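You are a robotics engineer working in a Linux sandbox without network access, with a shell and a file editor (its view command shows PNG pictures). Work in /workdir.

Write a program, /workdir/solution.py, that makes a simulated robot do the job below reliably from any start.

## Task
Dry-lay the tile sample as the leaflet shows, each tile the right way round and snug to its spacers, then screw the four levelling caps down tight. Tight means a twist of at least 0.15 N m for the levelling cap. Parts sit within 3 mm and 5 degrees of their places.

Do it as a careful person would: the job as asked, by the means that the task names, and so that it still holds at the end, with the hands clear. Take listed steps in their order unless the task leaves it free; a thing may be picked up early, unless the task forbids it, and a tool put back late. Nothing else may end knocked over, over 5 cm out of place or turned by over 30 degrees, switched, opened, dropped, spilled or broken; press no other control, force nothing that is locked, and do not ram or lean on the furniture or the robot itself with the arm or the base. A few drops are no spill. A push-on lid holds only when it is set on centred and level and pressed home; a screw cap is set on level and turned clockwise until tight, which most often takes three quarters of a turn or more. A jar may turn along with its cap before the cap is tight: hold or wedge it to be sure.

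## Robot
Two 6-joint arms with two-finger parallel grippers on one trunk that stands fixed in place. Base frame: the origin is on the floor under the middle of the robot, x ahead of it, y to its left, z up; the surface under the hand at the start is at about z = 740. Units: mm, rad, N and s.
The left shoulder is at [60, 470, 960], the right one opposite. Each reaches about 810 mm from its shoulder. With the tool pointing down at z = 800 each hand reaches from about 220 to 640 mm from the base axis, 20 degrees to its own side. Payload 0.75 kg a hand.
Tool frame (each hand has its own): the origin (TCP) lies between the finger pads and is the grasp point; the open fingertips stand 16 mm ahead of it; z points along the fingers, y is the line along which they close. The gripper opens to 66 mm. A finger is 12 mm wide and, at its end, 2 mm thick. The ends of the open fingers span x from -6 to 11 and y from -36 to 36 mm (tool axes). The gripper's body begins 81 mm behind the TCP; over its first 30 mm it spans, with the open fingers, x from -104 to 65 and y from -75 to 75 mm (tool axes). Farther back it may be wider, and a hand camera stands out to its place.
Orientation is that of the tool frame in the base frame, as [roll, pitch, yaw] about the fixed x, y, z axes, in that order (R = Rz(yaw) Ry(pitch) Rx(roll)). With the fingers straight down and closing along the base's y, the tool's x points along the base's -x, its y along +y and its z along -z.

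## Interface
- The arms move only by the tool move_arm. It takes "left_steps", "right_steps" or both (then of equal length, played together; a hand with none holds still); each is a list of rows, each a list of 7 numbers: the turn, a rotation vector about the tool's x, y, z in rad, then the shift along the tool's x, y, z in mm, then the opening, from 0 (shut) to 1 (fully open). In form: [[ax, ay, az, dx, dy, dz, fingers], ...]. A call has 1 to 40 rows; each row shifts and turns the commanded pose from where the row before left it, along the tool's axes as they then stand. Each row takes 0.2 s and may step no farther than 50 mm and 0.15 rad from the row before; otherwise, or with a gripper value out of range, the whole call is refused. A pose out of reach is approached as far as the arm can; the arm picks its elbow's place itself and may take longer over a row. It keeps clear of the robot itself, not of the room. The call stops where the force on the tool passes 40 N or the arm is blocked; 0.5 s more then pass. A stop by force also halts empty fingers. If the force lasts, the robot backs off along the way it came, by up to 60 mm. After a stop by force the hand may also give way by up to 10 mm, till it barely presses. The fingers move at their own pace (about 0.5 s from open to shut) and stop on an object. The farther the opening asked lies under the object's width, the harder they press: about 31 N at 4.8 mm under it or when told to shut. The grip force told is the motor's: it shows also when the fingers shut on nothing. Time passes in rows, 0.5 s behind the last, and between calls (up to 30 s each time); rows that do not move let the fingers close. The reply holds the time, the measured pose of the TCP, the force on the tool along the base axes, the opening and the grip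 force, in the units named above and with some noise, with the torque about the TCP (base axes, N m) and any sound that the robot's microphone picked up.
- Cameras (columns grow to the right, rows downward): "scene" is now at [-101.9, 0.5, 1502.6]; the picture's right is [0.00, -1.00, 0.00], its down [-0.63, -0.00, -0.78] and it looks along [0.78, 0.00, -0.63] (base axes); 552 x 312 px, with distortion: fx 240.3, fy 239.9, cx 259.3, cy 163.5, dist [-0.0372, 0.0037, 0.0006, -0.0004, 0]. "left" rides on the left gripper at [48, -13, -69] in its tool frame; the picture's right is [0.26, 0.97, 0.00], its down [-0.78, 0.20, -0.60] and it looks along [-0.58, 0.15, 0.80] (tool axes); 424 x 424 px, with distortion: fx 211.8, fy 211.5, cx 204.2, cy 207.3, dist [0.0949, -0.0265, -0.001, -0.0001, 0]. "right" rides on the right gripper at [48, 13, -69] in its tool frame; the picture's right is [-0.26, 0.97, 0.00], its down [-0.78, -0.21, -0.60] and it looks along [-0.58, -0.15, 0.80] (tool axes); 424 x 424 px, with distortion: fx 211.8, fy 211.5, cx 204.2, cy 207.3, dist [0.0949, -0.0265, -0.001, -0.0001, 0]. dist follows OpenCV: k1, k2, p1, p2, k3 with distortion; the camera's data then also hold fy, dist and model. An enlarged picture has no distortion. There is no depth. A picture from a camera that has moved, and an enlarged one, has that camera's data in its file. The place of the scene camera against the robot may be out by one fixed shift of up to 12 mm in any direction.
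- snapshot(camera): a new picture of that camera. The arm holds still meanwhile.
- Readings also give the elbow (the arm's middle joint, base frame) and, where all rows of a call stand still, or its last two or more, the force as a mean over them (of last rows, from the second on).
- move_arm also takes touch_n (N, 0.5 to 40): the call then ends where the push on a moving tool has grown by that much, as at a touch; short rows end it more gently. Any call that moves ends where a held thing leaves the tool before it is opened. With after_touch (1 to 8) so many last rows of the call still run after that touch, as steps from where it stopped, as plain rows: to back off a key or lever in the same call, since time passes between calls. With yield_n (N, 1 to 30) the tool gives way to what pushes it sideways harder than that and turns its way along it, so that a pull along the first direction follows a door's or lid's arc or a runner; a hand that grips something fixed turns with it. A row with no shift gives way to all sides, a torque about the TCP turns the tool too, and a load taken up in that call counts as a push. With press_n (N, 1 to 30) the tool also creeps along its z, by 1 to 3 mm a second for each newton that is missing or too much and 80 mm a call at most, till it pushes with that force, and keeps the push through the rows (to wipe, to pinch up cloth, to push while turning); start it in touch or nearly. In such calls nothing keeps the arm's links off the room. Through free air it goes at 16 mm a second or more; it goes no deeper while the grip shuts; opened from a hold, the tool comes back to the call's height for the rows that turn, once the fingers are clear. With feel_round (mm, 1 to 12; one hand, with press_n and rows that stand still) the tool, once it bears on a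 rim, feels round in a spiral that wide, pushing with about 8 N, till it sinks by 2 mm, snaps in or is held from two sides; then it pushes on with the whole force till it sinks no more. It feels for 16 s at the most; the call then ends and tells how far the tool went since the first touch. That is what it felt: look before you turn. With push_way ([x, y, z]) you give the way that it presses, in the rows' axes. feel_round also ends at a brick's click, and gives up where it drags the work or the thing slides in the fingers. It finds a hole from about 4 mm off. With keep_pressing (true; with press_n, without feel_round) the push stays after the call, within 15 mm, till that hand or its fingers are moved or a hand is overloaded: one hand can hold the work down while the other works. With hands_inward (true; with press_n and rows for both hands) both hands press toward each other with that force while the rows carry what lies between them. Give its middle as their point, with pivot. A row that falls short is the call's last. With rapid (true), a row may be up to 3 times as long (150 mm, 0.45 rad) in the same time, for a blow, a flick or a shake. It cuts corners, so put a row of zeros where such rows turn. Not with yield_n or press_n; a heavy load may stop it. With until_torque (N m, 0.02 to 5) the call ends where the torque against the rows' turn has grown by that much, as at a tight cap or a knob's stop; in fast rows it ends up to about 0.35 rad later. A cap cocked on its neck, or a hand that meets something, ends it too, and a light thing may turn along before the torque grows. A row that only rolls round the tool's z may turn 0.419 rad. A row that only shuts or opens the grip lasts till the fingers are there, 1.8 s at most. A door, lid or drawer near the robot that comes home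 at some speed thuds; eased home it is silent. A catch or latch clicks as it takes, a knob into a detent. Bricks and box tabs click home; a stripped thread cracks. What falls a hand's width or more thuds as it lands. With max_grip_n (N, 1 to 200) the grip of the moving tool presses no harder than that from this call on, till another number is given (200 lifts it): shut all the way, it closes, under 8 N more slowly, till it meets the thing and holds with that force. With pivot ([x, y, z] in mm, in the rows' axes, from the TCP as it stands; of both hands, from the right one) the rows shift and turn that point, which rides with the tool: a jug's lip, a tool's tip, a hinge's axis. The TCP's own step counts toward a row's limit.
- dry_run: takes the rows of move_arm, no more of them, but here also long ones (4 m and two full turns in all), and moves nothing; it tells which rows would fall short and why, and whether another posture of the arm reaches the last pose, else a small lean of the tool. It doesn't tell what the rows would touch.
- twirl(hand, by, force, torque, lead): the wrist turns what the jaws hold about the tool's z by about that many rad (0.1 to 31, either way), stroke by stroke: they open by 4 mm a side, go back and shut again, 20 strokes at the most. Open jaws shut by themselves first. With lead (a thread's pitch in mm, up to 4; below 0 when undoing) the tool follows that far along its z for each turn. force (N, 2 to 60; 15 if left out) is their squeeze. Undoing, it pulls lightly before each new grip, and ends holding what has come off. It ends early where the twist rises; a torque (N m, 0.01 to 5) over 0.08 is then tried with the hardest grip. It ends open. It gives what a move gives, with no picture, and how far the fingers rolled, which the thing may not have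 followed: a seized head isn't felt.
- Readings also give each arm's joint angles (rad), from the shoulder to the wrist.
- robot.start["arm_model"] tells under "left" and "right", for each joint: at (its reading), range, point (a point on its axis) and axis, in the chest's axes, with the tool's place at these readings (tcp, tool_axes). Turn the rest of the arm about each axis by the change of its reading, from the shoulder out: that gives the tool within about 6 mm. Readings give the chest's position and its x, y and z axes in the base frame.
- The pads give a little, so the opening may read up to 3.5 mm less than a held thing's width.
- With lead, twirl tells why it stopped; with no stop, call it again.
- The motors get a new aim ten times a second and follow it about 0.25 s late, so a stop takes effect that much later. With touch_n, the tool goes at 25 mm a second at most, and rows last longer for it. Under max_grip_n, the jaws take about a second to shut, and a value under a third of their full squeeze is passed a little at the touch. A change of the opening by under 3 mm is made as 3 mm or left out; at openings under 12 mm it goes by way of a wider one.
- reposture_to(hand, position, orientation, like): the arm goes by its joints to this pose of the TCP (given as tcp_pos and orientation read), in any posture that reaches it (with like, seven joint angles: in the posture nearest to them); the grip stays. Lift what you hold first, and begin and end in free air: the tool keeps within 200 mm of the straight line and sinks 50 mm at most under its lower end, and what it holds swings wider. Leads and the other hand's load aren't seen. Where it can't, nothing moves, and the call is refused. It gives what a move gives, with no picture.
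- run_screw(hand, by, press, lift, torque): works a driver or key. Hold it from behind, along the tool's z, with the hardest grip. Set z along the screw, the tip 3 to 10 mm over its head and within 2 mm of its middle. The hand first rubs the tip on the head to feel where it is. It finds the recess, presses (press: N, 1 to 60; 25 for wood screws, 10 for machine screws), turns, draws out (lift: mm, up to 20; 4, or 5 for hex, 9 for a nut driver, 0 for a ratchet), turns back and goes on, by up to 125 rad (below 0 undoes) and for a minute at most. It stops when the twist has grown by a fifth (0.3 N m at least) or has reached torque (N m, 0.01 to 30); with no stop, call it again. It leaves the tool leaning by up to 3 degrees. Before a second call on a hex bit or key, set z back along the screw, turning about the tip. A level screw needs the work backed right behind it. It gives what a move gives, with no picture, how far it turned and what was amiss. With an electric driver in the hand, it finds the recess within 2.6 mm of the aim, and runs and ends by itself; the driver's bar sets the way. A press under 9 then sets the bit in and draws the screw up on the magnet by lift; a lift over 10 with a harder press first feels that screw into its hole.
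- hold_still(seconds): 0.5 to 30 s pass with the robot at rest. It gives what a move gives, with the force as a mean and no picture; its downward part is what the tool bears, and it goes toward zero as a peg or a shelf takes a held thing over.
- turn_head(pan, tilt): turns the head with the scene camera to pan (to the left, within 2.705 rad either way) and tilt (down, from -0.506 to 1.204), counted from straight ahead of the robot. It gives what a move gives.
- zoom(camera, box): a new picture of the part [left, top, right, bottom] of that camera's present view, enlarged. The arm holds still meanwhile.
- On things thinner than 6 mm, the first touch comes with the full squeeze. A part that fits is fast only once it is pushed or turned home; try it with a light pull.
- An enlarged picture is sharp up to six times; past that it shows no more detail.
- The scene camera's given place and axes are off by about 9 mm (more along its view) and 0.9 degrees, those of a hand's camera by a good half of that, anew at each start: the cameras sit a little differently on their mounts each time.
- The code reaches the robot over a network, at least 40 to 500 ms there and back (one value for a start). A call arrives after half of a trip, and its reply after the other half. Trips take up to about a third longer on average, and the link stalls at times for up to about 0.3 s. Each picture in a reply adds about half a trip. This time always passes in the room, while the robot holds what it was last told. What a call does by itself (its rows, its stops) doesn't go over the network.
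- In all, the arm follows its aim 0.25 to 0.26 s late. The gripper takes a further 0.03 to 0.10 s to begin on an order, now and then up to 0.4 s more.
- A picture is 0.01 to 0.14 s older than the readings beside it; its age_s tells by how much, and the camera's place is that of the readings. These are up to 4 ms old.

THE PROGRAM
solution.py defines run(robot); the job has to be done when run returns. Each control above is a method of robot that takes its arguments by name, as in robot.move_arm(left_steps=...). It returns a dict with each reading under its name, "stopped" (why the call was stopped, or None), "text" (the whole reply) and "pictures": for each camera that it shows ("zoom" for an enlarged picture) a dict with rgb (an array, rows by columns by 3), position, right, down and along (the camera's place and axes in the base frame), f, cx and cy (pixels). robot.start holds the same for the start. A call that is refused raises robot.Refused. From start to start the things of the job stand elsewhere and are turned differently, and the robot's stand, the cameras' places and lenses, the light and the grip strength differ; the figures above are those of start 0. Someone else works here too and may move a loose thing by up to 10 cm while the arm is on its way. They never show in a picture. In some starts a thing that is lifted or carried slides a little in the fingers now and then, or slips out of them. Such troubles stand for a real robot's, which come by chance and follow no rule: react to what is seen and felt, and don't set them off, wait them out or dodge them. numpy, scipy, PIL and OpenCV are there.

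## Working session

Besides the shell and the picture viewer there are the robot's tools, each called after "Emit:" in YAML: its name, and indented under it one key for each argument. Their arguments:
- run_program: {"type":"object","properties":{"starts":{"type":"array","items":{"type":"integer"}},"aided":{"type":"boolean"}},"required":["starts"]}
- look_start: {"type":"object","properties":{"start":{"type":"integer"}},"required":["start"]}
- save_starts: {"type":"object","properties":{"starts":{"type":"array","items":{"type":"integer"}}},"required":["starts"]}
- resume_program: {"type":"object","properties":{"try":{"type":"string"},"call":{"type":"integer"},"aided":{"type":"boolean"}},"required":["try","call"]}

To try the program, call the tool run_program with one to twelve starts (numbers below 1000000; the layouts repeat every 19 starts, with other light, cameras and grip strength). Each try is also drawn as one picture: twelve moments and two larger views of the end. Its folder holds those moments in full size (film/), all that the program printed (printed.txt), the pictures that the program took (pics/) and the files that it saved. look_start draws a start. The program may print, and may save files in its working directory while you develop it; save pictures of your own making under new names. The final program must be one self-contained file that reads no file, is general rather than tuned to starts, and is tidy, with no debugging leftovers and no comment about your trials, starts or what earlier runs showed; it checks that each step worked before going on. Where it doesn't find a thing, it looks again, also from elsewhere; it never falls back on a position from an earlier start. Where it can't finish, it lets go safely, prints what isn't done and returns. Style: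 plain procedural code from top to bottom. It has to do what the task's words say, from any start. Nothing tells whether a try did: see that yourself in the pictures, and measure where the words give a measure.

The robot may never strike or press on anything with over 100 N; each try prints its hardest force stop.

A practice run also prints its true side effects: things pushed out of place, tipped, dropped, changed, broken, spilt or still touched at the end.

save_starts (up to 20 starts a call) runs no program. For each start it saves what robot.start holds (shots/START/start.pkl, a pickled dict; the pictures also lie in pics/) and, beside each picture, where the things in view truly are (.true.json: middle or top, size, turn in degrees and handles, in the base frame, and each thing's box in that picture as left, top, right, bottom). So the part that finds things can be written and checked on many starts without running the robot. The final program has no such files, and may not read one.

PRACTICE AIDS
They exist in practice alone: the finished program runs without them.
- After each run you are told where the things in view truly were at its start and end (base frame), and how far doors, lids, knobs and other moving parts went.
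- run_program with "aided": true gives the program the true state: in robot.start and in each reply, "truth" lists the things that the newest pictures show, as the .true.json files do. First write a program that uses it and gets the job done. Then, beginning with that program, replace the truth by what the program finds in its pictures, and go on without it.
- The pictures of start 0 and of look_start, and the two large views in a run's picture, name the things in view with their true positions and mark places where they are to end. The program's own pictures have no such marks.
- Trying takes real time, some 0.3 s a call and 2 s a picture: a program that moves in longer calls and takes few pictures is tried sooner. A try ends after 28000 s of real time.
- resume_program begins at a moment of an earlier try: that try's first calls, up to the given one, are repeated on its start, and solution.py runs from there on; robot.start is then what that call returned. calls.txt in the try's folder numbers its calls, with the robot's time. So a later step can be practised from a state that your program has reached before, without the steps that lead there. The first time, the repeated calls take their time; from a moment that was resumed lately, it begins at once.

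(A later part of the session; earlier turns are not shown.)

```bash
cd /workdir && cat src/c_arm.py src/d_look.py
```

```text
# ---------------------------------------------------------------- moving an arm

# An arm's error model: joint offsets, camera shift and turn, shift of the base, bending of three joints.
MODEL_SPREAD = np.r_[np.array([1.5, 1, 1, 3, 3, 3]) * DEG, [4] * 3, [0.45 * DEG] * 3, 20, 20, 4, [0.15 * DEG] * 3]
JOINT_RANGE = np.array([[-170, -100, 15, -170, 3, -173], [170, 69.9, 175, 170, 125, 173]]) * DEG
STIFFNESS = np.array([69, 216, 150, 30, 37, 10]) * 1000.0


class Trouble(Exception):
    """A step did not work out."""


def reading_of(reply, hand):
    return pose(Rotation.from_euler("xyz", reply[hand + "_orientation"]).as_matrix(), reply[hand + "_tcp_pos"])


def new_arm(robot, hand):
    read = reading_of(robot.start, hand)
    mount = inv(read) @ given_camera(robot.start["pictures"][hand])
    return {"robot": robot, "hand": hand, "read": read, "aim": read, "mounts": [mount], "mount": mount.copy(),
            "plain view": robot.start["pictures"][hand],
            "width": robot.start[hand + "_grip_width"], "opening": FULL_OPEN, "reply": robot.start,
            "model": np.zeros(len(MODEL_SPREAD)), "views": [], "way": np.zeros(6), "sag": np.zeros(6), "held": None}


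def joint_errors(model, q):
    fore = np.sin(q[1] + q[2])
    tool = np.sin(q[1] + q[2] + q[4])
    return model[:6] + np.array([0, model[15] * 3 * (np.sin(q[1] + ELBOW_SET) - 0.8), model[16] * (2 * fore + tool - 2.3),
                                 0, model[17] * 2 * (tool - 0.3), 0])


def true_pose(arm, read=None, model=None):
    """Where the tool truly is at a reading."""
    model = arm["model"] if model is None else model
    q = joints_for(arm["hand"], arm["read"] if read is None else read)
    return shift(*model[12:15]) @ forward(arm["hand"], q + joint_errors(model, q))


def joints_to_read(arm, M):
    """What the joints read when the tool truly is at M."""
    q = joints_for(arm["hand"], shift(*-arm["model"][12:15]) @ M)
    return q - joint_errors(arm["model"], q)


def can_reach(arm, M, spare=0.0):
    if not 240 < norm(wrist_of(M) - arm["model"][12:15] - shoulder(arm["hand"])) < WRIST_REACH - spare:
        return False
    q = joints_to_read(arm, M) / DEG
    return q[1] < 69 and abs(q[3]) < 80 and 12 < q[4] < 118 and abs(q[5]) < 166


def lead(arm, q, way):
    """How far the command has to lie beyond the joints to make them move the given ways against friction."""
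    out = norm(forward(arm["hand"], q)[:2, 3] - shoulder(arm["hand"])[:2])
    friction = np.array([0.25, 0.1 + 0.0012 * out, 0.42, 0.15, 0.1, 0.2]) * DEG
    return arm["sag"] + np.array([0, -0.0024 * (out - 370) * DEG, 0, 0, 0, 0]) + way * friction


def aim_for(arm, command):
    """The pose to command for these joint angles; a command beyond a joint's range would be lost track of."""
    return forward(arm["hand"], np.clip(command, *JOINT_RANGE))


def take_reply(arm, reply):
    hand = arm["hand"]
    arm.update(reply=reply, read=reading_of(reply, hand), width=reply[hand + "_grip_width"])
    if reply["stopped"]:
        arm.update(aim=arm["read"], way=np.zeros(6))
    return reply["stopped"]


def send(arm, aims, still=0, **options):
    """Commands a series of poses, as the motors read them; gives the reason if the arm was stopped."""
    rows, last = [], arm["aim"]
    for aim in aims:
        step = difference(last, aim)
        n = int(np.ceil(max(norm(step[:3]) / 48, norm(step[3:]) / 0.145, 1e-3)))
        for k in range(n):
            turned = nudge(step * k / n)[:3, :3]
            rows.append([*(step[3:] / n), *(turned.T @ step[:3] / n), arm["opening"] / FULL_OPEN])
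        last = aim
    rows += [[0, 0, 0, 0, 0, 0, arm["opening"] / FULL_OPEN]] * still
    arm["aim"] = last
    for k in range(0, len(rows), 40):
        steps = {arm["hand"] + "_steps": [[float(v) for v in row] for row in rows[k:k + 40]]}
        stopped = take_reply(arm, arm["robot"].move_arm(**steps, **options))
        if stopped:
            note("stopped", arm["hand"], stopped)  #DEV
            return stopped
    return None


def follow(arm, poses, still=0, wrench=None, **options):
    """Takes the tool through true poses, one a row, while its tip exerts a wrench (N, N mm; base axes)."""
    start = turning = joints_for(arm["hand"], arm["read"])
    aims = []
    for M in poses:
        q = joints_to_read(arm, M)
        moving = abs(q - turning) > 0.05 * DEG
        arm["way"] = np.where(moving, np.sign(q - turning), arm["way"])
        turning = np.where(moving, q, turning)
        command = q + lead(arm, q, arm["way"])
        if wrench is not None:
            command += jacobian(arm["hand"], q).T @ wrench / STIFFNESS
        aims.append(aim_for(arm, command))
    stopped = send(arm, aims, still, **options)
    if not stopped and wrench is None and still:
        lag = q - joints_for(arm["hand"], arm["read"])
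        arm["sag"] += np.where((abs(q - start) > DEG) & (abs(lag) < 1.5 * DEG), 0.4 * lag, 0)
    return stopped


def eased(n):
    t = np.arange(1, n + 1) / n
    return 0.3 * t + 0.7 * t * t * (3 - 2 * t)


def straight(A, B, step=18.0, turn=0.08):
    """Poses that take the fingertips in a line from A to B."""
    a, b = apply(A, TIP), apply(B, TIP)
    spin = difference(A, B)[3:]
    n = int(np.ceil(max(norm(b - a) / step, norm(spin) / turn, 1e-3)))
    return [tool_at(a + t * (b - a), (A @ nudge(np.r_[0, 0, 0, t * spin]))[:3, :3]) for t in eased(n)]


def miss_of(arm, goal, point=TIP):
    """Shift of a tool point and turn, in base axes, that would bring the tool to the goal."""
    M = true_pose(arm)
    return np.r_[apply(goal, point) - apply(M, point), rotvec(goal[:3, :3] @ M[:3, :3].T)]


def settle(arm, goal, level=1.0, height=1.5, angle=0.8 * DEG, point=TIP, tries=8):
    """Trims the pose till it is within the tolerances, with as few of the stiff big joints as will do."""
    hand = arm["hand"]
    weights = 1 / np.array([level, level, height, angle, angle, angle])
    for attempt in range(tries + 1):
        miss = miss_of(arm, goal, point) * weights
        if max(norm(miss[:2]), abs(miss[2]), norm(miss[3:])) < 1:
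            note("  settled", attempt, miss[:3] / weights[:3], miss[3:] / weights[3:] / DEG)  #DEV
            return True
        if attempt == tries:
            break
        q = joints_for(hand, arm["read"])
        J = jacobian(hand, q, point) * weights[:, None]
        options = []
        for used in itertools.product((False, True), repeat=3):
            used = np.r_[used, [True] * 3]
            dq = np.zeros(6)
            dq[used] = np.linalg.solve(J[:, used].T @ J[:, used] + np.eye(used.sum()) * 300, J[:, used].T @ miss)
            scatter = np.where(dq * arm["way"] < 0, 0.14, 0.07) * DEG * used * norm(J, axis=0)
            options.append((norm(J @ dq - miss) ** 2 + norm(scatter[:3]) ** 2 * 0.6, dq))
        dq = min(options, key=lambda option: option[0])[1]
        moving = abs(dq) > 0.03 * DEG
        way = np.where(moving, np.sign(dq), arm["way"])
        command = joints_for(hand, arm["aim"]) + dq * moving + 0.8 * (lead(arm, q, way) - lead(arm, q, arm["way"]))
        if attempt:
            command += np.where(stuck & (way == arm["way"]) & moving, way * 0.08 * DEG, 0)
        arm["way"] = way
        if send(arm, [aim_for(arm, command)], still=2):
            return False
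        stuck = moving & ((joints_for(hand, arm["read"]) - q) * way < 0.35 * abs(dq))
    note("  not settled", miss[:3] / weights[:3], miss[3:] / weights[3:] / DEG)  #DEV
    return False


def go_to(arm, goal, step=18.0, still=2):
    """A straight move through free air."""
    if follow(arm, straight(true_pose(arm), goal, step), still):
        raise Trouble("the %s arm was stopped: %s" % (arm["hand"], arm["reply"]["stopped"]))
    note("  go", arm["hand"], apply(goal, TIP), "miss", miss_of(arm, goal)[:3])  #DEV


def set_fingers(arm, opening, still=3):
    arm["opening"] = float(np.clip(opening, 0, FULL_OPEN))
    send(arm, [], still)
    return arm["width"]


def swing(hand, A, B):
    """Poses from A to B that stay within reach and within the wrist's range, and keep a held thing level."""
    ends = []
    for M in (A, B):
        heading = heading_of(M)
        lean = np.arctan2(M[:3, 2] @ rot_z(heading)[:, 0], -M[2, 2])
        w = wrist_of(M) - shoulder(hand)
        waist = np.arctan2(w[1], w[0])
        ends.append(np.r_[waist, np.hypot(w[0], w[1]), M[2, 3], wrap(heading - waist), lean,
                          rotvec(leaning(heading, lean).T @ M[:3, :3])])
    change = ends[1] - ends[0]
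    turn = max(abs(change[0] + change[3]) + abs(change[4]), 1.3 * abs(change[3]))
    poses = []
    for t in eased(int(np.ceil(max(norm(B[:3, 3] - A[:3, 3]) / 24, turn / 0.1, 2)))):
        waist, out, z, heading, lean, *rest = ends[0] + t * change
        R = leaning(waist + heading, lean) @ nudge(np.r_[0, 0, 0, rest])[:3, :3]
        height = z - HAND * R[2, 2] - shoulder(hand)[2]
        out = min(out, np.sqrt((WRIST_REACH + 2) ** 2 - height ** 2))
        poses.append(pose(R, shoulder(hand) + rot_z(waist) @ (out, 0, height) + HAND * R[:, 2]))
    return poses


# ---------------------------------------------------------------- keeping clear

def finger_outline(width, side, depth=66.0):
    """Points on the surface of one wedge-shaped finger, in the tool's frame."""
    back = np.arange(0, depth, 4.0)
    half, thick = TIP_HALF_WIDTH + 0.36 * back, 2 + 0.36 * back
    return np.vstack([np.c_[TIP[0] + u * half, side * (width / 2 + v * thick), TIP[2] - back]
                      for u, v in ((-1, 0), (-1, 1), (1, 0), (1, 1), (1, 0.5), (0, 0), (0, 1))])


@functools.lru_cache(maxsize=64)
def hand_balls(hand, width):
    """The hand as balls (x, y, z, radius) in the tool's frame: fingers, camera, bracket, wrist and rail."""
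    fingers = np.vstack([finger_outline(width, side) for side in (-1, 1)])
    balls = [(54, 14 * SIDE[hand], -77, 17), (40, 8 * SIDE[hand], -85, 8), (-80, 0, -130, 36), (0, 0, -170, 50)]
    balls += [(x, y, -92, 14) for x in (-12, 24) for y in range(-66, 67, 22)]
    balls += [(x, side * (width / 2 + y), -58, 12) for x in (-10, 22) for y in (8, 18) for side in (-1, 1)]
    return np.vstack([np.c_[fingers, np.zeros(len(fingers))], balls])


@functools.lru_cache(maxsize=4)
def part_balls(kind):
    """The lower outline of a part as balls in its own frame."""
    if kind == "cap":
        a = np.arange(12) * np.pi / 6
        return np.c_[FLANGE_RADIUS * np.cos(a), FLANGE_RADIUS * np.sin(a), 0 * a - CAP_HEIGHT, 0 * a]
    steps = np.linspace(-TILE_HALF, TILE_HALF, 9)
    return np.array([(x, y, -TILE_THICK, 0) for x in steps for y in steps])


def moved_balls(M, balls):
    return np.c_[apply(M, balls[:, :3]), balls[:, 3]]


def prism(M, half_x, half_y, rounding=0.0):
    return M[0, 3], M[1, 3], M[2, 3], yaw_of(M), half_x, half_y, rounding


def spacers(job):
    prisms = []
    for k in range(4):
        M = job["board"] @ flat(0, 0, 0, k * QUARTER) @ shift(PITCH / 2, PITCH / 2, 0)
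        low = M @ shift(0, 0, -5)
        prisms += [prism(M @ shift(0, 0, POST_TOP), 0, 0, POST_RADIUS), prism(low, SPACER_ARM, 1.5), prism(low, 1.5, SPACER_ARM)]
    return prisms


def part_prisms(part):
    M = part["pose"]
    if part["kind"] == "cap":
        return [prism(M, 0, 0, CAP_RADIUS), prism(M @ shift(0, 0, FLANGE_HEIGHT - CAP_HEIGHT), 0, 0, FLANGE_RADIUS)]
    return [prism(M, TILE_HALF, TILE_HALF)]


def obstacles(job, without=None, above=0.0):
    """All that stands higher than a level, as upright prisms: top centre, yaw, half sizes and rounding."""
    board = job["board"]
    prisms = spacers(job) + [prism(board, TILE_HALF, TILE_HALF), prism(board @ shift(0, 0, -TILE_THICK), BOARD_HALF, BOARD_HALF)]
    for part in job["parts"]:
        if part is not without:
            prisms += part_prisms(part)
    return np.array([p for p in prisms if p[2] > above + 5])


def distances(balls, prisms):
    """Level distance and height of each ball's centre from each prism."""
    dx, dy = balls[:, None, 0] - prisms[:, 0], balls[:, None, 1] - prisms[:, 1]
    c, s = np.cos(prisms[:, 3]), np.sin(prisms[:, 3])
    x, y = abs(c * dx + s * dy) - prisms[:, 4], abs(c * dy - s * dx) - prisms[:, 5]
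    level = np.hypot(np.maximum(x, 0), np.maximum(y, 0)) + np.minimum(np.maximum(x, y), 0) - prisms[:, 6]
    return level, balls[:, None, 2] - prisms[:, 2]


def clearance(balls, prisms):
    level, above = distances(balls, prisms)
    gap = np.hypot(np.maximum(level, 0), np.maximum(above, 0)) + np.minimum(np.maximum(level, above), 0)
    return (gap - balls[:, None, 3]).min()


def rise_needed(balls, prisms, beside, over):
    level, above = distances(balls, prisms)
    return np.where(level - balls[:, None, 3] < beside, over + balls[:, None, 3] - above, -1e3).max()


def travel(job, arm, goal, still=2):
    """Takes the hand, with what it holds, up, across and down to the goal, clear of all that stands about."""
    start = true_pose(arm)
    balls = hand_balls(arm["hand"], arm["width"])
    held = arm["held"]
    if held:
        balls = np.vstack([balls, moved_balls(held["in_tool"], part_balls(held["kind"]))])
    prisms = np.vstack([obstacles(job, held), prism(shift(0, 0, TABLE_Z + CAP_HEIGHT - 6), 5e3, 5e3)])
    across = [start] + swing(arm["hand"], start, goal)
    lifts = np.array([max(0.0, rise_needed(moved_balls(M, balls), prisms, 22, 14 if held else 24)) for M in across])
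    heights = np.array([M[2, 3] for M in across]) + lifts
    heights = np.minimum(np.maximum.accumulate(heights), np.maximum.accumulate(heights[::-1])[::-1])
    heights = np.max([np.r_[heights[1:], heights[-1]], heights, np.r_[heights[0], heights[:-1]]], axis=0)
    across = [shift(0, 0, z - M[2, 3]) @ M for M, z in zip(across, heights)]
    path = straight(start, across[0], 14) + across[1:] + straight(across[-1], goal, 14)
    if follow(arm, path, still):
        raise Trouble("the %s arm was stopped: %s" % (arm["hand"], arm["reply"]["stopped"]))
    note("  travel", arm["hand"], apply(goal, TIP), "miss", miss_of(arm, goal)[:3], "rows", len(path))  #DEV


def park(job, arm):
    """Takes the hand out of the head camera's view of the table and out of the other hand's way."""
    goal = pose(leaning(0.0, 0.0), (310, -470 * SIDE[arm["hand"]], 960))
    if norm(true_pose(arm)[:3, 3] - goal[:3, 3]) > 60:
        travel(job, arm, goal, still=0)
        aim = arm["aim"]
        note("  park lag", (joints_for(arm["hand"], aim) - joints_for(arm["hand"], arm["read"])) / DEG)  #DEV
        take_reply(arm, job["robot"].reposture_to(
            hand=arm["hand"], position=aim[:3, 3].tolist(), like=arm["reply"][arm["hand"] + "_joint angles"],
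            orientation=Rotation.from_matrix(aim[:3, :3]).as_euler("xyz").tolist()))
        arm["way"] = np.zeros(6)


# ---------------------------------------------------------------- looking

def box_around(pic, camera, middle, half, aspect):
    """The pixel box of a camera's plain picture that holds a ball about a point."""
    P = apply(inv(camera), middle)
    rows, columns = pic["rgb"].shape[:2]
    high = min(half * pic["f"] / max(P[2], 30.0), rows / 2)
    wide = min(high * aspect, columns / 2)
    u, v = np.clip(project(pic, P), (wide, high), (columns - wide, rows - high))
    return [int(u - wide), int(v - high), int(u + wide), int(v + high)]


def hide(pic, P):
    """Marks what lies behind some points, given in the camera's frame, as hidden."""
    P = P[P[:, 2] > 8]
    if len(P):
        cv2.fillConvexPoly(pic["hidden"], cv2.convexHull(project(pic, P).clip(-3000, 3000).astype(np.int32)), 1)


def hand_picture(arm, middle=None, half=60.0):
    """A picture of a hand's camera, enlarged about a point if one is given, and the camera's true pose."""
    robot, hand = arm["robot"], arm["hand"]
    in_tool = nudge(arm["model"][6:12]) @ arm["mount"]
    if middle is None:
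        pic = robot.snapshot(camera=hand)["pictures"][hand]
    else:
        box = box_around(arm["plain view"], true_pose(arm) @ in_tool, middle, half, 1.0)
        pic = robot.zoom(camera=hand, box=box)["pictures"]["zoom"]
    pic = dict(pic, read=given_camera(pic) @ inv(arm["mount"]), in_tool=in_tool)
    pic["hidden"] = np.zeros(pic["rgb"].shape[:2], np.uint8)
    for side in (-1, 1):
        hide(pic, apply(inv(in_tool), finger_outline(arm["width"], side)))
    return pic, true_pose(arm, pic["read"]) @ in_tool


def tile_picture(job, arm):
    """A plain picture of a hand's camera in which the posts count as hiding what is behind them."""
    pic, camera = hand_picture(arm)
    post = [(*rot_z(a)[:2, 0] * POST_RADIUS, z - CAP_HEIGHT) for a in np.arange(8) * QUARTER / 2 for z in (0, POST_TOP)]
    for k in range(4):
        hide(pic, apply(inv(camera) @ place_of(job, "cap", k), post))
    return pic, camera


def head_picture(job, middle, half):
    """An enlarged picture of the head camera about a point, and the camera's true pose."""
    robot = job["robot"]
    box = box_around(job["head view"], job["head fix"] @ given_camera(job["head view"]), middle, half, 1.75)
    pic = robot.zoom(camera="scene", box=box)["pictures"]["zoom"]
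    return pic, job["head fix"] @ given_camera(pic)


def find_board(job):
    """Finds the board with the head camera, and corrects that camera's pose by it."""
    robot = job["robot"]
    for pan, tilt in ((0.0, 0.82), (0.15, 0.7), (-0.15, 0.95)):
        robot.turn_head(pan=pan, tilt=tilt)
        robot.hold_still(seconds=0.5)
        job["head view"] = robot.snapshot(camera="scene")["pictures"]["scene"]
        job["head fix"] = np.eye(4)
        pic, camera = head_picture(job, (500, 0, FACE_Z), 230)
        for guess in tile_candidates(pic, camera, "centre", (500, 0, FACE_Z), (200, 300), np.arange(-40, 45, 8) * DEG, 3):
            pic, camera = head_picture(job, guess[:3, 3], 135)
            guess = fit_part(pic, camera, "centre", guess, (10, 10, 5, 0.01, 0.01, 0.1))[0]
            seen, share, _ = fit_part(pic, camera, "centre", guess, (20, 20, 15, 0.03, 0.03, 0.1))
            note("board", seen[:3, 3], yaw_of(seen) / DEG, share)  #DEV
            if share > 0.45:
                ray = seen[:3, 3] - camera[:3, 3]
                job["board"] = flat(*(seen[:2, 3] + 0.6 * ray[:2] / ray[2] * (FACE_Z - seen[2, 3])), FACE_Z, yaw_of(seen))
                job["head fix"] = job["board"] @ inv(seen)
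                return
    raise Trouble("the board was not found")


def refit_model(arm):
    """Fits the arm's error model to all its views of the board."""
    def misses(x):
        model = x * MODEL_SPREAD
        in_tool = nudge(model[6:12]) @ arm["mount"]
        return np.concatenate([x] + [
            weight @ difference(board, true_pose(arm, given @ inv(arm["mount"]), model) @ in_tool @ seen)
            for given, seen, board, weight in arm["views"]])

    result = least_squares(misses, arm["model"] / MODEL_SPREAD, loss="soft_l1", f_scale=2.0, max_nfev=15)
    arm["model"] = result.x * MODEL_SPREAD
    return np.sqrt(np.mean(result.fun[len(MODEL_SPREAD):] ** 2))


def view_board(job, arm, doubt):
    """Measures the board from where the hand is and adds that view to the arm's; doubt is in mm."""
    pic, camera = hand_picture(arm)
    board = job["board"]
    turn = doubt / 250
    guesses = [board]
    if doubt > 4:
        yaws = yaw_of(board) + np.arange(-12, 13, 4) * DEG
        guesses = tile_candidates(pic, camera, "centre", board[:3, 3], (2 * doubt + 10,) * 2, yaws, 2)
    for guess in guesses:
        spread = (doubt, doubt, doubt, turn, turn, turn)
        if doubt > 4:
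            middle = MARKS["centre"][norm(MARKS["centre"][:, :2], axis=1) < PITCH]
            guess = fit_marks(pic, camera, guess, middle, spread, (7, 4, 2.5))[0]
        seen, share, covariance = fit_part(pic, camera, "centre", guess, np.multiply(spread, 3), 8 if doubt > 4 else 4)
        note("  view", round(share, 2), difference(board, seen) * [1, 1, 1, 57, 57, 57], np.sqrt(np.diag(covariance)) * [1, 1, 1, 57, 57, 57])  #DEV
        if share > 0.4:
            covariance = covariance + np.diag(np.r_[[0.2] * 3, [0.07 * DEG] * 3] ** 2)
            arm["mounts"].append(inv(arm["read"]) @ given_camera(pic))
            arm["mount"][:3, 3] = np.median([M[:3, 3] for M in arm["mounts"]], axis=0)
            arm["views"].append((given_camera(pic), inv(camera) @ seen, board, np.linalg.cholesky(inv(covariance)).T))
            return True
    return False


def calibrate(job, arm):
    """Looks at the board from several postures to learn where the hand and its camera truly are."""
    hand, middle = arm["hand"], job["board"][:3, 3]
    toward = bearing(hand, middle)
    fit = np.inf
    postures = ((0, 15, 170), (-45, 10, 150), (45, 10, 150), (0, 35, 130), (-35, 32, 140), (35, 32, 140),
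                (0, -5, 190), (-70, 0, 170), (70, 0, 170), (-20, 22, 200), (20, 22, 120), (0, 25, 160))
    for heading, lean, height in postures:
        R = leaning(toward + heading * DEG * SIDE[hand], lean * DEG)
        camera_at = arm["mount"][:3, 3]
        for back in range(60, 260, 10):
            eye = middle + (0, 0, height) - rot_z(toward + 0.6 * heading * DEG * SIDE[hand])[:, 0] * back
            goal = tool_at(eye, R, camera_at)
            if can_reach(arm, goal, 12):
                break
        else:
            continue
        goal[2, 3] = max(goal[2, 3], FACE_Z + 75)
        travel(job, arm, goal, still=4)
        if view_board(job, arm, (20, 12, 8, 5)[len(arm["views"])] if len(arm["views"]) < 4 else 4):
            fit = refit_model(arm)
        if len(arm["views"]) >= 8 and fit < 1.5:
            break
    note("model", hand, round(fit, 2), arm["model"][:6] / DEG, arm["model"][6:9], arm["model"][9:12] / DEG, arm["model"][12:15], arm["model"][15:] / DEG)  #DEV
    if len(arm["views"]) < 5 or fit > 3:
        raise Trouble("the %s hand's camera could not make out the board" % hand)


def good_fit(kind, share, expected=False):
    return share > (0.42 if kind == "cap" else 0.58 if expected else 0.68)


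def measure(pic, camera, kind, guess, doubt, tilt=0.02):
    """The pose of a part that is expected within some mm of a guess, or None if it is not seen there."""
    spread = (doubt, doubt, 3, tilt, tilt, 0 if kind == "cap" else 0.1)
    M, share, _ = fit_part(pic, camera, kind, guess, spread, doubt + 2)
    if share < (0.55 if kind == "cap" else 0.85):
        if kind == "cap":
            guesses = [guess @ shift(*(doubt * rot_z(k * QUARTER)[:, 0])) for k in range(4)]
        else:
            yaws = yaw_of(guess) + np.arange(-15, 16, 5) * DEG
            guesses = tile_candidates(pic, camera, kind, guess[:3, 3], (doubt + 6,) * 2, yaws, 2)
        fits = [fit_part(pic, camera, kind, other, spread, 5)[:2] for other in guesses]
        M, share = max(fits + [(M, share)], key=lambda fit: fit[1])
    note("  measure", kind, "share %.2f" % share, difference(guess, M) * [1, 1, 1, 57, 57, 57])  #DEV
    return M if good_fit(kind, share, expected=True) else None


def look_at(job, arm, kind, guess, doubt, tilt=0.02):
    """Measures a part with a hand's camera."""
    view = hand_picture(arm, apply(guess, (0, 0, -CAP_HEIGHT / 2)), 40 + doubt) if kind == "cap" else tile_picture(job, arm)
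    return measure(*view, kind, guess, doubt, tilt)


def board_in(job, pic, camera, without=None):
    """Where a hand's picture shows the board; the arm's small errors shift it as they shift all else."""
    laid = [moved_marks(inv(job["board"]) @ part["pose"], MARKS[part["kind"]]) for part in job["parts"]
            if part["kind"] != "cap" and part is not without and (part["kind"], part["place"]) in job["passed"]]
    B, hit, cov = fit_marks(pic, camera, job["board"], np.vstack([MARKS["centre"]] + laid),
                            (1.5, 1.5, 1.5, 0.008, 0.008, 0.008), (7, 4, 2.5, 2))
    note("  board", hit.sum(), difference(job["board"], B) * [1, 1, 1, 57, 57, 57], np.sqrt(np.diag(cov))[:3])  #DEV
    return B


def levelled(M):
    return flat(*M[:3, 3], yaw_of(M))


def height_of(kind):
    return CAP_HEIGHT if kind == "cap" else TILE_THICK


def place_of(job, kind, k):
    """Where the k-th part of a kind belongs."""
    at = (PITCH / 2, PITCH / 2, CAP_HEIGHT) if kind == "cap" else (*HOME[kind], 0)
    return job["board"] @ flat(0, 0, 0, k * QUARTER) @ shift(*at)


def offset_of(place, M):
    """How far a pose is off a place, in the place's axes: x, y and yaw."""
    D = inv(place) @ M
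    return np.array([D[0, 3], D[1, 3], yaw_of(D)])


def parts_in(job, pic, camera, middle, half, ground):
    """The tiles and caps that a picture shows about a point, standing on the table or on the board."""
    found = []
    for kind in ("edge", "corner", "cap"):
        level = np.r_[middle[:2], ground + height_of(kind)]
        if kind == "cap":
            guesses = cap_candidates(pic, camera, level, half, 10)
        else:
            guesses = tile_candidates(pic, camera, kind, level, half, np.arange(0, 360, 10) * DEG, 9, 2.0)
        for guess in guesses:
            M, share, _ = fit_part(pic, camera, kind, guess, (6, 6, 0, 0, 0, 0 if kind == "cap" else 0.15))
            on_board = abs(offset_of(job["board"], M)[:2]).max() < BOARD_HALF
            if (0.3 if kind == "cap" else 0.6) < share < (0.5 if kind == "cap" else 0.85) and on_board == (ground > TABLE_Z): note("  cand", kind, M[:3, 3], round(yaw_of(M) / DEG, 1), round(share, 2))  #DEV
            if good_fit(kind, share) and on_board == (ground > TABLE_Z):
                found.append({"kind": kind, "pose": M, "share": share, "place": None})
    return found


def part_at(job, kind, k):
    return next((part for part in job["parts"] if part["kind"] == kind and part["place"] == k), None)


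def note_places(job):
    """Notes for each place the tile that lies in it, or by it and turned so that it can be slid in."""
    pairs = []
    for part, k in itertools.product(job["parts"], range(4)):
        if part["kind"] != "cap" and part["pose"][2, 3] > FACE_Z - 5:
            x, y, yaw = offset_of(place_of(job, part["kind"], k), part["pose"])
            if abs(yaw) < 30 * DEG and x > -6 and (y > -6 or part["kind"] == "edge"):
                pairs.append((np.hypot(x, y), part, k))
    for _, part, k in sorted(pairs, key=lambda pair: pair[0]):
        if part_at(job, part["kind"], k) is None:
            part["place"] = k


def caps_on_posts(job, pic, camera):
    """The caps that a picture shows on the posts, each at its height."""
    caps = []
    for k in range(4):
        fits = [fit_part(pic, camera, "cap", shift(0, 0, height) @ place_of(job, "cap", k), (0.3, 0.3, 4, 0, 0, 0), 3)[:2]
                for height in (0, THREAD_START / 2, THREAD_START, POST_TOP)]
        M, share = max(fits, key=lambda fit: fit[1])
        if share > 0.25: note("  post", k, "share %.2f height %.2f" % (share, cap_gap(M)))  #DEV
        if good_fit("cap", share):
            caps.append({"kind": "cap", "pose": M, "share": 1 + share, "place": k})
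    return caps


def cap_gap(M):
    """How high a cap's foot is over the tiles."""
    return M[2, 3] - CAP_HEIGHT - FACE_Z


def survey(job):
    """Clears the head camera's view and finds all parts anew."""
    for arm in job["arms"].values():
        park(job, arm)
    job["robot"].hold_still(seconds=0.5)
    centre = job["board"][:3, 3]
    pic, camera = head_picture(job, centre, 140)
    seen, share, _ = fit_part(pic, camera, "centre", job["board"], (2, 2, 2, 0.005, 0.005, 0.005), 4)
    note("  head board", "share %.2f" % share, difference(job["board"], seen) * [1, 1, 1, 57, 57, 57])  #DEV
    if share > 0.4:
        camera = job["board"] @ inv(seen) @ camera
    found = caps_on_posts(job, pic, camera) + parts_in(job, pic, camera, centre, (BOARD_HALF, BOARD_HALF), BOARD_Z)
    for side in (-1, 1):
        middle = centre + (20, side * 280, -10)
        found += parts_in(job, *head_picture(job, middle, 185), middle, (290, 300), TABLE_Z)
    job["parts"] = []
    for part in sorted(found, key=lambda part: -part["share"]):
        if all(norm(part["pose"][:2, 3] - other["pose"][:2, 3]) > (30 if "cap" in (part["kind"], other["kind"]) else 45)
               for other in job["parts"]):
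            job["parts"].append(part)
    note_places(job)
    note("survey", "".join(sorted(p["kind"][:2] if p["kind"] != "edge" else "E" for p in job["parts"])).replace("ca", "K").replace("co", "C"), "min share %.2f" % min(p["share"] for p in job["parts"] if p["kind"] != "cap"), *["%s%d(%.1f %.1f %.1f)" % (p["kind"][0], p["place"], *(offset_of(place_of(job, p["kind"], p["place"]), p["pose"]) * [1, 1, 57.3])) for p in sorted(job["parts"], key=lambda p: (p["kind"] != "edge", p["place"] or 0)) if p["place"] is not None and p["kind"] != "cap"])  #DEV
```

```bash
cd /workdir && cat src/e_plan.py src/f_carry.py
```

```text
# ---------------------------------------------------------------- planning

GRIP = np.array([4.4, 0.0, 9.0])
LOW_TIP, HIGH_TIP = TIP + (TIP_HALF_WIDTH, 0, 0), TIP - (TIP_HALF_WIDTH, 0, 0)
LEANS = (6, 15, 23, 30, 35, 40)
RELAY_COST, SWING_COST = 20.0, 1.0
OPEN_TO_TAKE = {"edge": FULL_OPEN, "corner": FULL_OPEN, "cap": 54.0}
OPEN_TO_LEAVE = {"edge": 63.0, "corner": 63.0, "cap": 46.0}


def grip_of(kind, turn, lean, along, raised):
    """A part's pose in the tool's frame when it is held by its sides."""
    G = tool_at(along * rot_z(turn)[:, 0], leaning(turn, lean), GRIP)
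    G[2, 3] += (9.5 if kind == "cap" else 3.5) + raised - height_of(kind) - apply(G, [LOW_TIP, HIGH_TIP])[:, 2].min()
    return inv(G)


def grips_for(kind):
    """All grips on a part, each with its cost."""
    if kind == "cap":
        choices = [0], LEANS + (45, 50), (0, -4), (0, 6)
    else:
        choices = range(4), LEANS, (0, -16, 16), (0, 4)
    return [(8 * (lean / 40) ** 4 + min(abs(along), 4) + 1.5 * raised, grip_of(kind, k * QUARTER, lean * DEG, along, raised))
            for k, lean, along, raised in itertools.product(*choices)]


def strain(arm, G):
    """How awkward a tool pose is for an arm; infinite where it is out of reach."""
    if not can_reach(arm, G):
        return np.inf
    q = joints_to_read(arm, G) / DEG
    return (max(0, q[1] - 60) / 3 + 2 * max(0, q[1] - 66) + max(0, 40 - q[2]) / 4
            + (q[3] / 50) ** 2 + max(0, abs(q[4] - 62) - 30) / 5 + (q[5] / 90) ** 2)


def hand_cost(job, arm, G, opening, prisms):
    """The strain of a tool pose, and more where the hand has little room or comes near the leaflet behind the board."""
    cost = strain(arm, G)
    if cost < np.inf:
        balls = moved_balls(G, hand_balls(arm["hand"], opening))
        room = clearance(balls, prisms)
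        cost += np.inf if room < 2 else 3 * max(0, 6 - room)
        cost += max(0, (balls[:, 0] + balls[:, 3]).max() - job["board"][0, 3] - BOARD_HALF - 10) / 3
    return cost


def around(job, part, M):
    """What stands in the way of a part at pose M."""
    return obstacles(job, part, M[2, 3] - height_of(part["kind"]))


def way_to_hold(job, arm, part, M, grip, opening):
    """The cost of holding a part at M with a grip, and the part's pose; a cap may be held from any side."""
    poses = [M] if part["kind"] != "cap" else [
        flat(*M[:3, 3], bearing(arm["hand"], M[:3, 3]) + turn * DEG) for turn in range(-90, 91, 15)]
    prisms = around(job, part, M)
    return min(((hand_cost(job, arm, P @ inv(grip), opening, prisms), P) for P in poses), key=lambda way: way[0])


def landings(job, kind, k):
    """Free poses on the board from which a tile can be slid to its place, cheapest first."""
    place = place_of(job, kind, k)
    prisms = obstacles(job, above=BOARD_Z)
    if kind == "corner":
        outs = (4.5, 8, 11, 15, 20, 26, 33, 40, 46)
        offsets = [(x, y, yaw, 0.6 * np.hypot(x, y) + 1.5 * abs(yaw))
                   for x, y, yaw in itertools.product(outs, outs, (0, -8, 8, -16, 16, -24, 24))]
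    else:
        offsets = [(x, side * y, -side * yaw, 0.35 * np.hypot(x, y) + 6 * (y > 12) + SWING_COST * (yaw - 2.5)) for x, y, yaw, side in itertools.product(
            (11, 13, 15, 18, 21, 26, 33, 40, 46), range(3, 100, 6), (2.5, 7, 12, 17, 22), (-1, 1))]
    found = []
    for x, y, yaw, cost in offsets:
        M = place @ flat(x, y, 0, yaw * DEG)
        balls = moved_balls(M, part_balls(kind))
        if clearance(balls, prisms) > 2.9 and balls[:, 0].max() < job["board"][0, 3] + BOARD_HALF + 4:
            found.append((cost, M))
    return sorted(found, key=lambda landing: landing[0])


def tile_endings(job, kind, k):
    """The good ways to set a tile down by its place: cost, arm, grip and pose."""
    prisms = obstacles(job, above=BOARD_Z)
    spots = landings(job, kind, k)
    endings = []
    for arm in job["arms"].values():
        for grip_cost, grip in grips_for(kind):
            best, to_tool = (np.inf, None), inv(grip)
            for cost, M in spots:
                if cost > best[0]:
                    break
                best = min(best, (cost + hand_cost(job, arm, M @ to_tool, OPEN_TO_LEAVE[kind], prisms), M), key=lambda way: way[0])
            if best[0] < np.inf:
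                endings.append((grip_cost + best[0], arm, grip, best[1]))
    return sorted(endings, key=lambda ending: ending[0])


def stroke_for(job, arm, cap, top, grip):
    """The widest range of headings, from high to low, through which a hand can turn a cap; with its cost."""
    prisms = obstacles(job, cap)
    prisms = prisms[np.hypot(prisms[:, 0] - top[0], prisms[:, 1] - top[1]) > CAP_RADIUS]
    headings = bearing(arm["hand"], top) + np.arange(60, -61, -5) * DEG
    costs = [hand_cost(job, arm, flat(*top, heading) @ inv(grip), OPEN_TO_LEAVE["cap"], prisms) for heading in headings]
    return min(((np.mean(costs[i:j + 1]) + 1200 / (5 * (j - i)), headings[i], headings[j])
                for i in range(len(headings)) for j in range(i + 4, min(i + 19, len(headings)))), key=lambda stroke: stroke[0])


def cap_endings(job, k, cap=None):
    """The good ways to put a cap on a post: cost, arm, grip and pose."""
    top = place_of(job, "cap", k)[:3, 3]
    endings = []
    for arm in job["arms"].values():
        for grip_cost, grip in grips_for("cap"):
            cost, first, last = stroke_for(job, arm, cap, top, grip)
            if cost < np.inf:
                endings.append((grip_cost + cost, arm, grip, flat(*top, (first + last) / 2)))
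    return sorted(endings, key=lambda ending: ending[0])


def free_spots(job, part):
    """Places on the table with room for a part, nearest to it first."""
    board = job["board"]
    prisms = obstacles(job, part, TABLE_Z)
    spots = [apply(board, (x, y, TABLE_Z + height_of(part["kind"]) - FACE_Z))
             for x in range(-170, 101, 30) for y in range(-360, 361, 30)]
    need = FLANGE_RADIUS + 12 if part["kind"] == "cap" else TILE_HALF + 8
    spots = [spot for spot in spots if distances(np.r_[spot, 0][None], prisms)[0].min() > need]
    return sorted(spots, key=lambda spot: norm(spot - part["pose"][:3, 3]))


def takings(job, part):
    """The ways to take a part where it lies, cheapest first: cost, arm, grip and pose."""
    ways = []
    for arm in job["arms"].values():
        for grip_cost, grip in grips_for(part["kind"]):
            cost, M = way_to_hold(job, arm, part, part["pose"], grip, OPEN_TO_TAKE[part["kind"]])
            if cost < np.inf:
                ways.append((grip_cost + cost, arm, grip, M))
    return sorted(ways, key=lambda way: way[0])


def plan_relay(job, part, endings):
    """The cheapest move that lays a part on the table so that one of the endings can take it from there."""
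    kind, best = part["kind"], (np.inf,)
    firsts = takings(job, part)
    good = 0
    for spot in free_spots(job, part) if firsts else []:
        before = best[0]
        prisms = around(job, part, shift(*spot))
        for yaw in [0] if kind == "cap" else np.arange(0, 360, 15) * DEG + yaw_of(job["board"]):
            M = flat(*spot, yaw)
            if clearance(moved_balls(M, part_balls(kind)), prisms) < 8:
                continue
            then = min(cost + 1.5 * way_to_hold(job, arm, part, M, grip, OPEN_TO_TAKE[kind] + 4)[0] for cost, arm, grip, _ in endings)
            for cost, arm, grip, start in firsts:
                if then + cost >= best[0]:
                    break
                more, goal = way_to_hold(job, arm, part, M, grip, OPEN_TO_TAKE[kind])
                if then + cost + more < best[0]:
                    best = (then + cost + more, part, arm, grip, start, goal)
        good += before < np.inf
        if good > 8:
            break
    return best


def plan_move(job, kind, k):
    """The next move that brings a loose part to place k: part, arm, grip, its pose now and after; and whether it arrives."""
    loose = [part for part in job["parts"] if part["kind"] == kind and part["place"] is None]
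    endings = cap_endings(job, k) if kind == "cap" else tile_endings(job, kind, k)
    if not loose or not endings:
        raise Trouble("no loose %s was found" % kind if endings else "its place is out of reach")
    best = (np.inf,)
    for part in loose:
        for cost, arm, grip, goal in endings:
            more, start = way_to_hold(job, arm, part, part["pose"], grip, OPEN_TO_TAKE[kind])
            if cost + more < best[0]:
                best = (cost + more, part, arm, grip, start, goal)
    arrives = True
    if best[0] > endings[0][0] + RELAY_COST + 10:
        endings = [ending for ending in endings if ending[0] < endings[0][0] + 15][:8]
        hands = {ending[1]["hand"] for ending in endings}
        for part in sorted(loose, key=lambda part: min(norm(part["pose"][:3, 3] - shoulder(hand)) for hand in hands)):
            relay = plan_relay(job, part, endings)
            if relay[0] + RELAY_COST < best[0]:
                best, arrives = (relay[0] + RELAY_COST, *relay[1:]), False
            if best[0] < endings[0][0] + RELAY_COST + 20:
                break
    if best[0] == np.inf:
        raise Trouble("no %s lies where a hand can take it" % kind)
    note("plan", kind, k, "cost %.1f of %.1f" % (best[0], endings[0][0]), best[2]["hand"], "arrives" if arrives else "relay", best[4][:2, 3])  #DEV
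    return (*best[1:], arrives)


def press_cost(job, arm, G, opening, prisms):
    """Like the hand's cost; but a nearly stretched arm also controls its pressing badly."""
    stretch = norm(wrist_of(G) - arm["model"][12:15] - shoulder(arm["hand"]))
    return hand_cost(job, arm, G, opening, prisms) + max(0, stretch - 550) / 3


def rim_margin(grip, opening):
    """How far the pressing fingertips are inside the tile's rim."""
    return TILE_HALF - abs(apply(inv(grip), [LOW_TIP + (0, side * (opening / 2 + 1), 0) for side in (-1, 1)])[:, :2]).max()


def plan_press(job, tile, path):
    """How to press two fingertips on a tile so as to slide it along as much of a path as can be: arm, opening, grip."""
    prisms = obstacles(job, tile, FACE_Z)
    M, choices = path[0], []
    for arm, lean, turn, opening, along, aside in itertools.product(
            job["arms"].values(), (23, 30, 35, 39, 42), (0, -6, 6, -12, 12, -20, 20, -30, 30), (56, 50, 43, 36, 28, 20, 13), (0, -8, -16, -23), (0, -6, 6, -12, 12)):
        heading = bearing(arm["hand"], M[:3, 3]) + turn * DEG
        grip = inv(tool_at(M[:3, 3] + rot_z(heading) @ (along, aside, 0), leaning(heading, lean * DEG), LOW_TIP)) @ M
        if rim_margin(grip, opening) > 4.5:
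            cost = ((lean - 32) / 8) ** 2 + abs(turn) / 6 + abs(50 - opening) / 2 + np.hypot(along, aside) / 1.5
            choices.append((cost, arm, opening, grip))
            choices[-1] += ((lean, turn, opening, along, aside),)  #DEV
    best = (np.inf,)
    for cost, arm, opening, grip, *info in sorted(choices, key=lambda choice: choice[0]):
        worst = 0
        for done, P in enumerate(path):
            worst = max(worst, press_cost(job, arm, P @ inv(grip), opening, prisms))
            if cost + worst >= best[0]:
                break
            left = len(path) - 1 - done
            total = cost + worst + (15 + 7 * left) * (left > 0)
            if done >= min(2, len(path) - 1) and total < best[0]:
                best = (total, arm, opening, grip)
                chosen = info, left  #DEV
    if best[0] == np.inf:
        raise Trouble("no hand can reach the tile to slide it")
    note("press plan", best[1]["hand"], chosen, "cost %.1f" % best[0])  #DEV
    return best[1:]


# ---------------------------------------------------------------- taking and leaving parts

def holds(arm, kind):
    """Whether the shut fingers stand as wide as the part."""
    return arm["opening"] == 0 and -3.5 < arm["width"] - 2 * (CAP_RADIUS if kind == "cap" else TILE_HALF) < 1.5


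def work_with(job, arm):
    for other in job["arms"].values():
        if other is not arm:
            park(job, other)


def rise(arm, height):
    """Lifts the hand straight up, by at least about that much."""
    goal = shift(0, 0, height) @ true_pose(arm)
    go_to(arm, goal, 8, still=1)
    if miss_of(arm, goal)[2] > 4:
        settle(arm, goal, 8, 4, 4 * DEG, tries=3)


def take(job, arm, part, grip, start):
    """Looks at a part from above, takes it and lifts it."""
    kind = part["kind"]
    work_with(job, arm)
    arm["opening"] = OPEN_TO_TAKE[kind]
    travel(job, arm, shift(0, 0, 45) @ start @ inv(grip), still=3)
    seen = look_at(job, arm, kind, start, 5)
    if seen is None or norm(seen[:2, 3] - start[:2, 3]) > 9 or abs(offset_of(start, seen)[2]) > 8 * DEG:
        raise Trouble("the %s is no longer where it was seen" % kind)
    part["pose"] = levelled(seen)
    G = part["pose"] @ inv(grip)
    above = shift(0, 0, height_of(kind) + 2) @ G
    go_to(arm, above, 8)
    settle(arm, above, 1.2, 3.0, 1.2 * DEG)
    go_to(arm, G, 5)
    if abs(miss_of(arm, G)[2]) > 6:
        raise Trouble("the fingers did not get down beside the %s" % kind)
    settle(arm, G, 1.5, 1.2, 1.2 * DEG, tries=4)
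    set_fingers(arm, 0, 4)
    if not holds(arm, kind):
        raise Trouble("the fingers missed the %s" % kind)
    part["in_tool"] = inv(true_pose(arm)) @ part["pose"]
    part["in_tool"][1, 3] = 0
    part["from"], part["grip"], part["place"], arm["held"] = part["pose"], grip, None, part
    rise(arm, 18)


def check_hold(arm, pic, camera):
    """Measures how the held part sits in the fingers now."""
    part = arm["held"]
    seen = measure(pic, camera, part["kind"], true_pose(arm) @ part["in_tool"], 4, 0.06)
    if not holds(arm, part["kind"]):
        raise Trouble("the %s slipped out of the fingers" % part["kind"])
    if seen is not None:
        part["in_tool"] = inv(true_pose(arm)) @ seen
    return seen is not None


def let_go(job, arm, pose_left):
    """Opens the fingers a little and lifts them off the part."""
    part = arm["held"]
    set_fingers(arm, OPEN_TO_LEAVE[part["kind"]], 2)
    part["pose"], arm["held"] = pose_left, None
    rise(arm, height_of(part["kind"]) + 10)


def put_down(job, arm, grip, goal):
    """Sets the held part down at a pose on the board or the table."""
    part = arm["held"]
    kind, ground = part["kind"], goal[2, 3] - height_of(part["kind"])
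    G = goal @ inv(grip)
    balls = np.vstack([moved_balls(G, hand_balls(arm["hand"], FULL_OPEN)), moved_balls(goal, part_balls(kind))])
    lift = shift(0, 0, max(14, rise_needed(balls, around(job, part, goal), 7, 6)))
    travel(job, arm, lift @ G, still=3)
    pic, camera = hand_picture(arm, (true_pose(arm) @ part["in_tool"])[:3, 3] - (0, 0, 14) if kind == "cap" else None, 45)
    check_hold(arm, pic, camera)
    held = levelled(G @ part["in_tool"])
    G = goal @ inv(flat(*held[:3, 3], yaw_of(goal)) if kind == "cap" else held) @ G
    G[2, 3] += max(-2.0, ground + 0.5 - apply(G, [LOW_TIP, HIGH_TIP])[:, 2].min())
    settle(arm, lift @ G, 1.2, 3.0, 0.7 * DEG)
    if follow(arm, straight(true_pose(arm), G, 4), 2, np.zeros(6)) or miss_of(arm, G)[2] < -6:
        raise Trouble("the %s did not get down" % kind)
    settle(arm, G, 3.0, 2.6, 1.5 * DEG, tries=2)
    let_go(job, arm, flat(*(true_pose(arm) @ part["in_tool"])[:2, 3], goal[2, 3], yaw_of(goal)))
```

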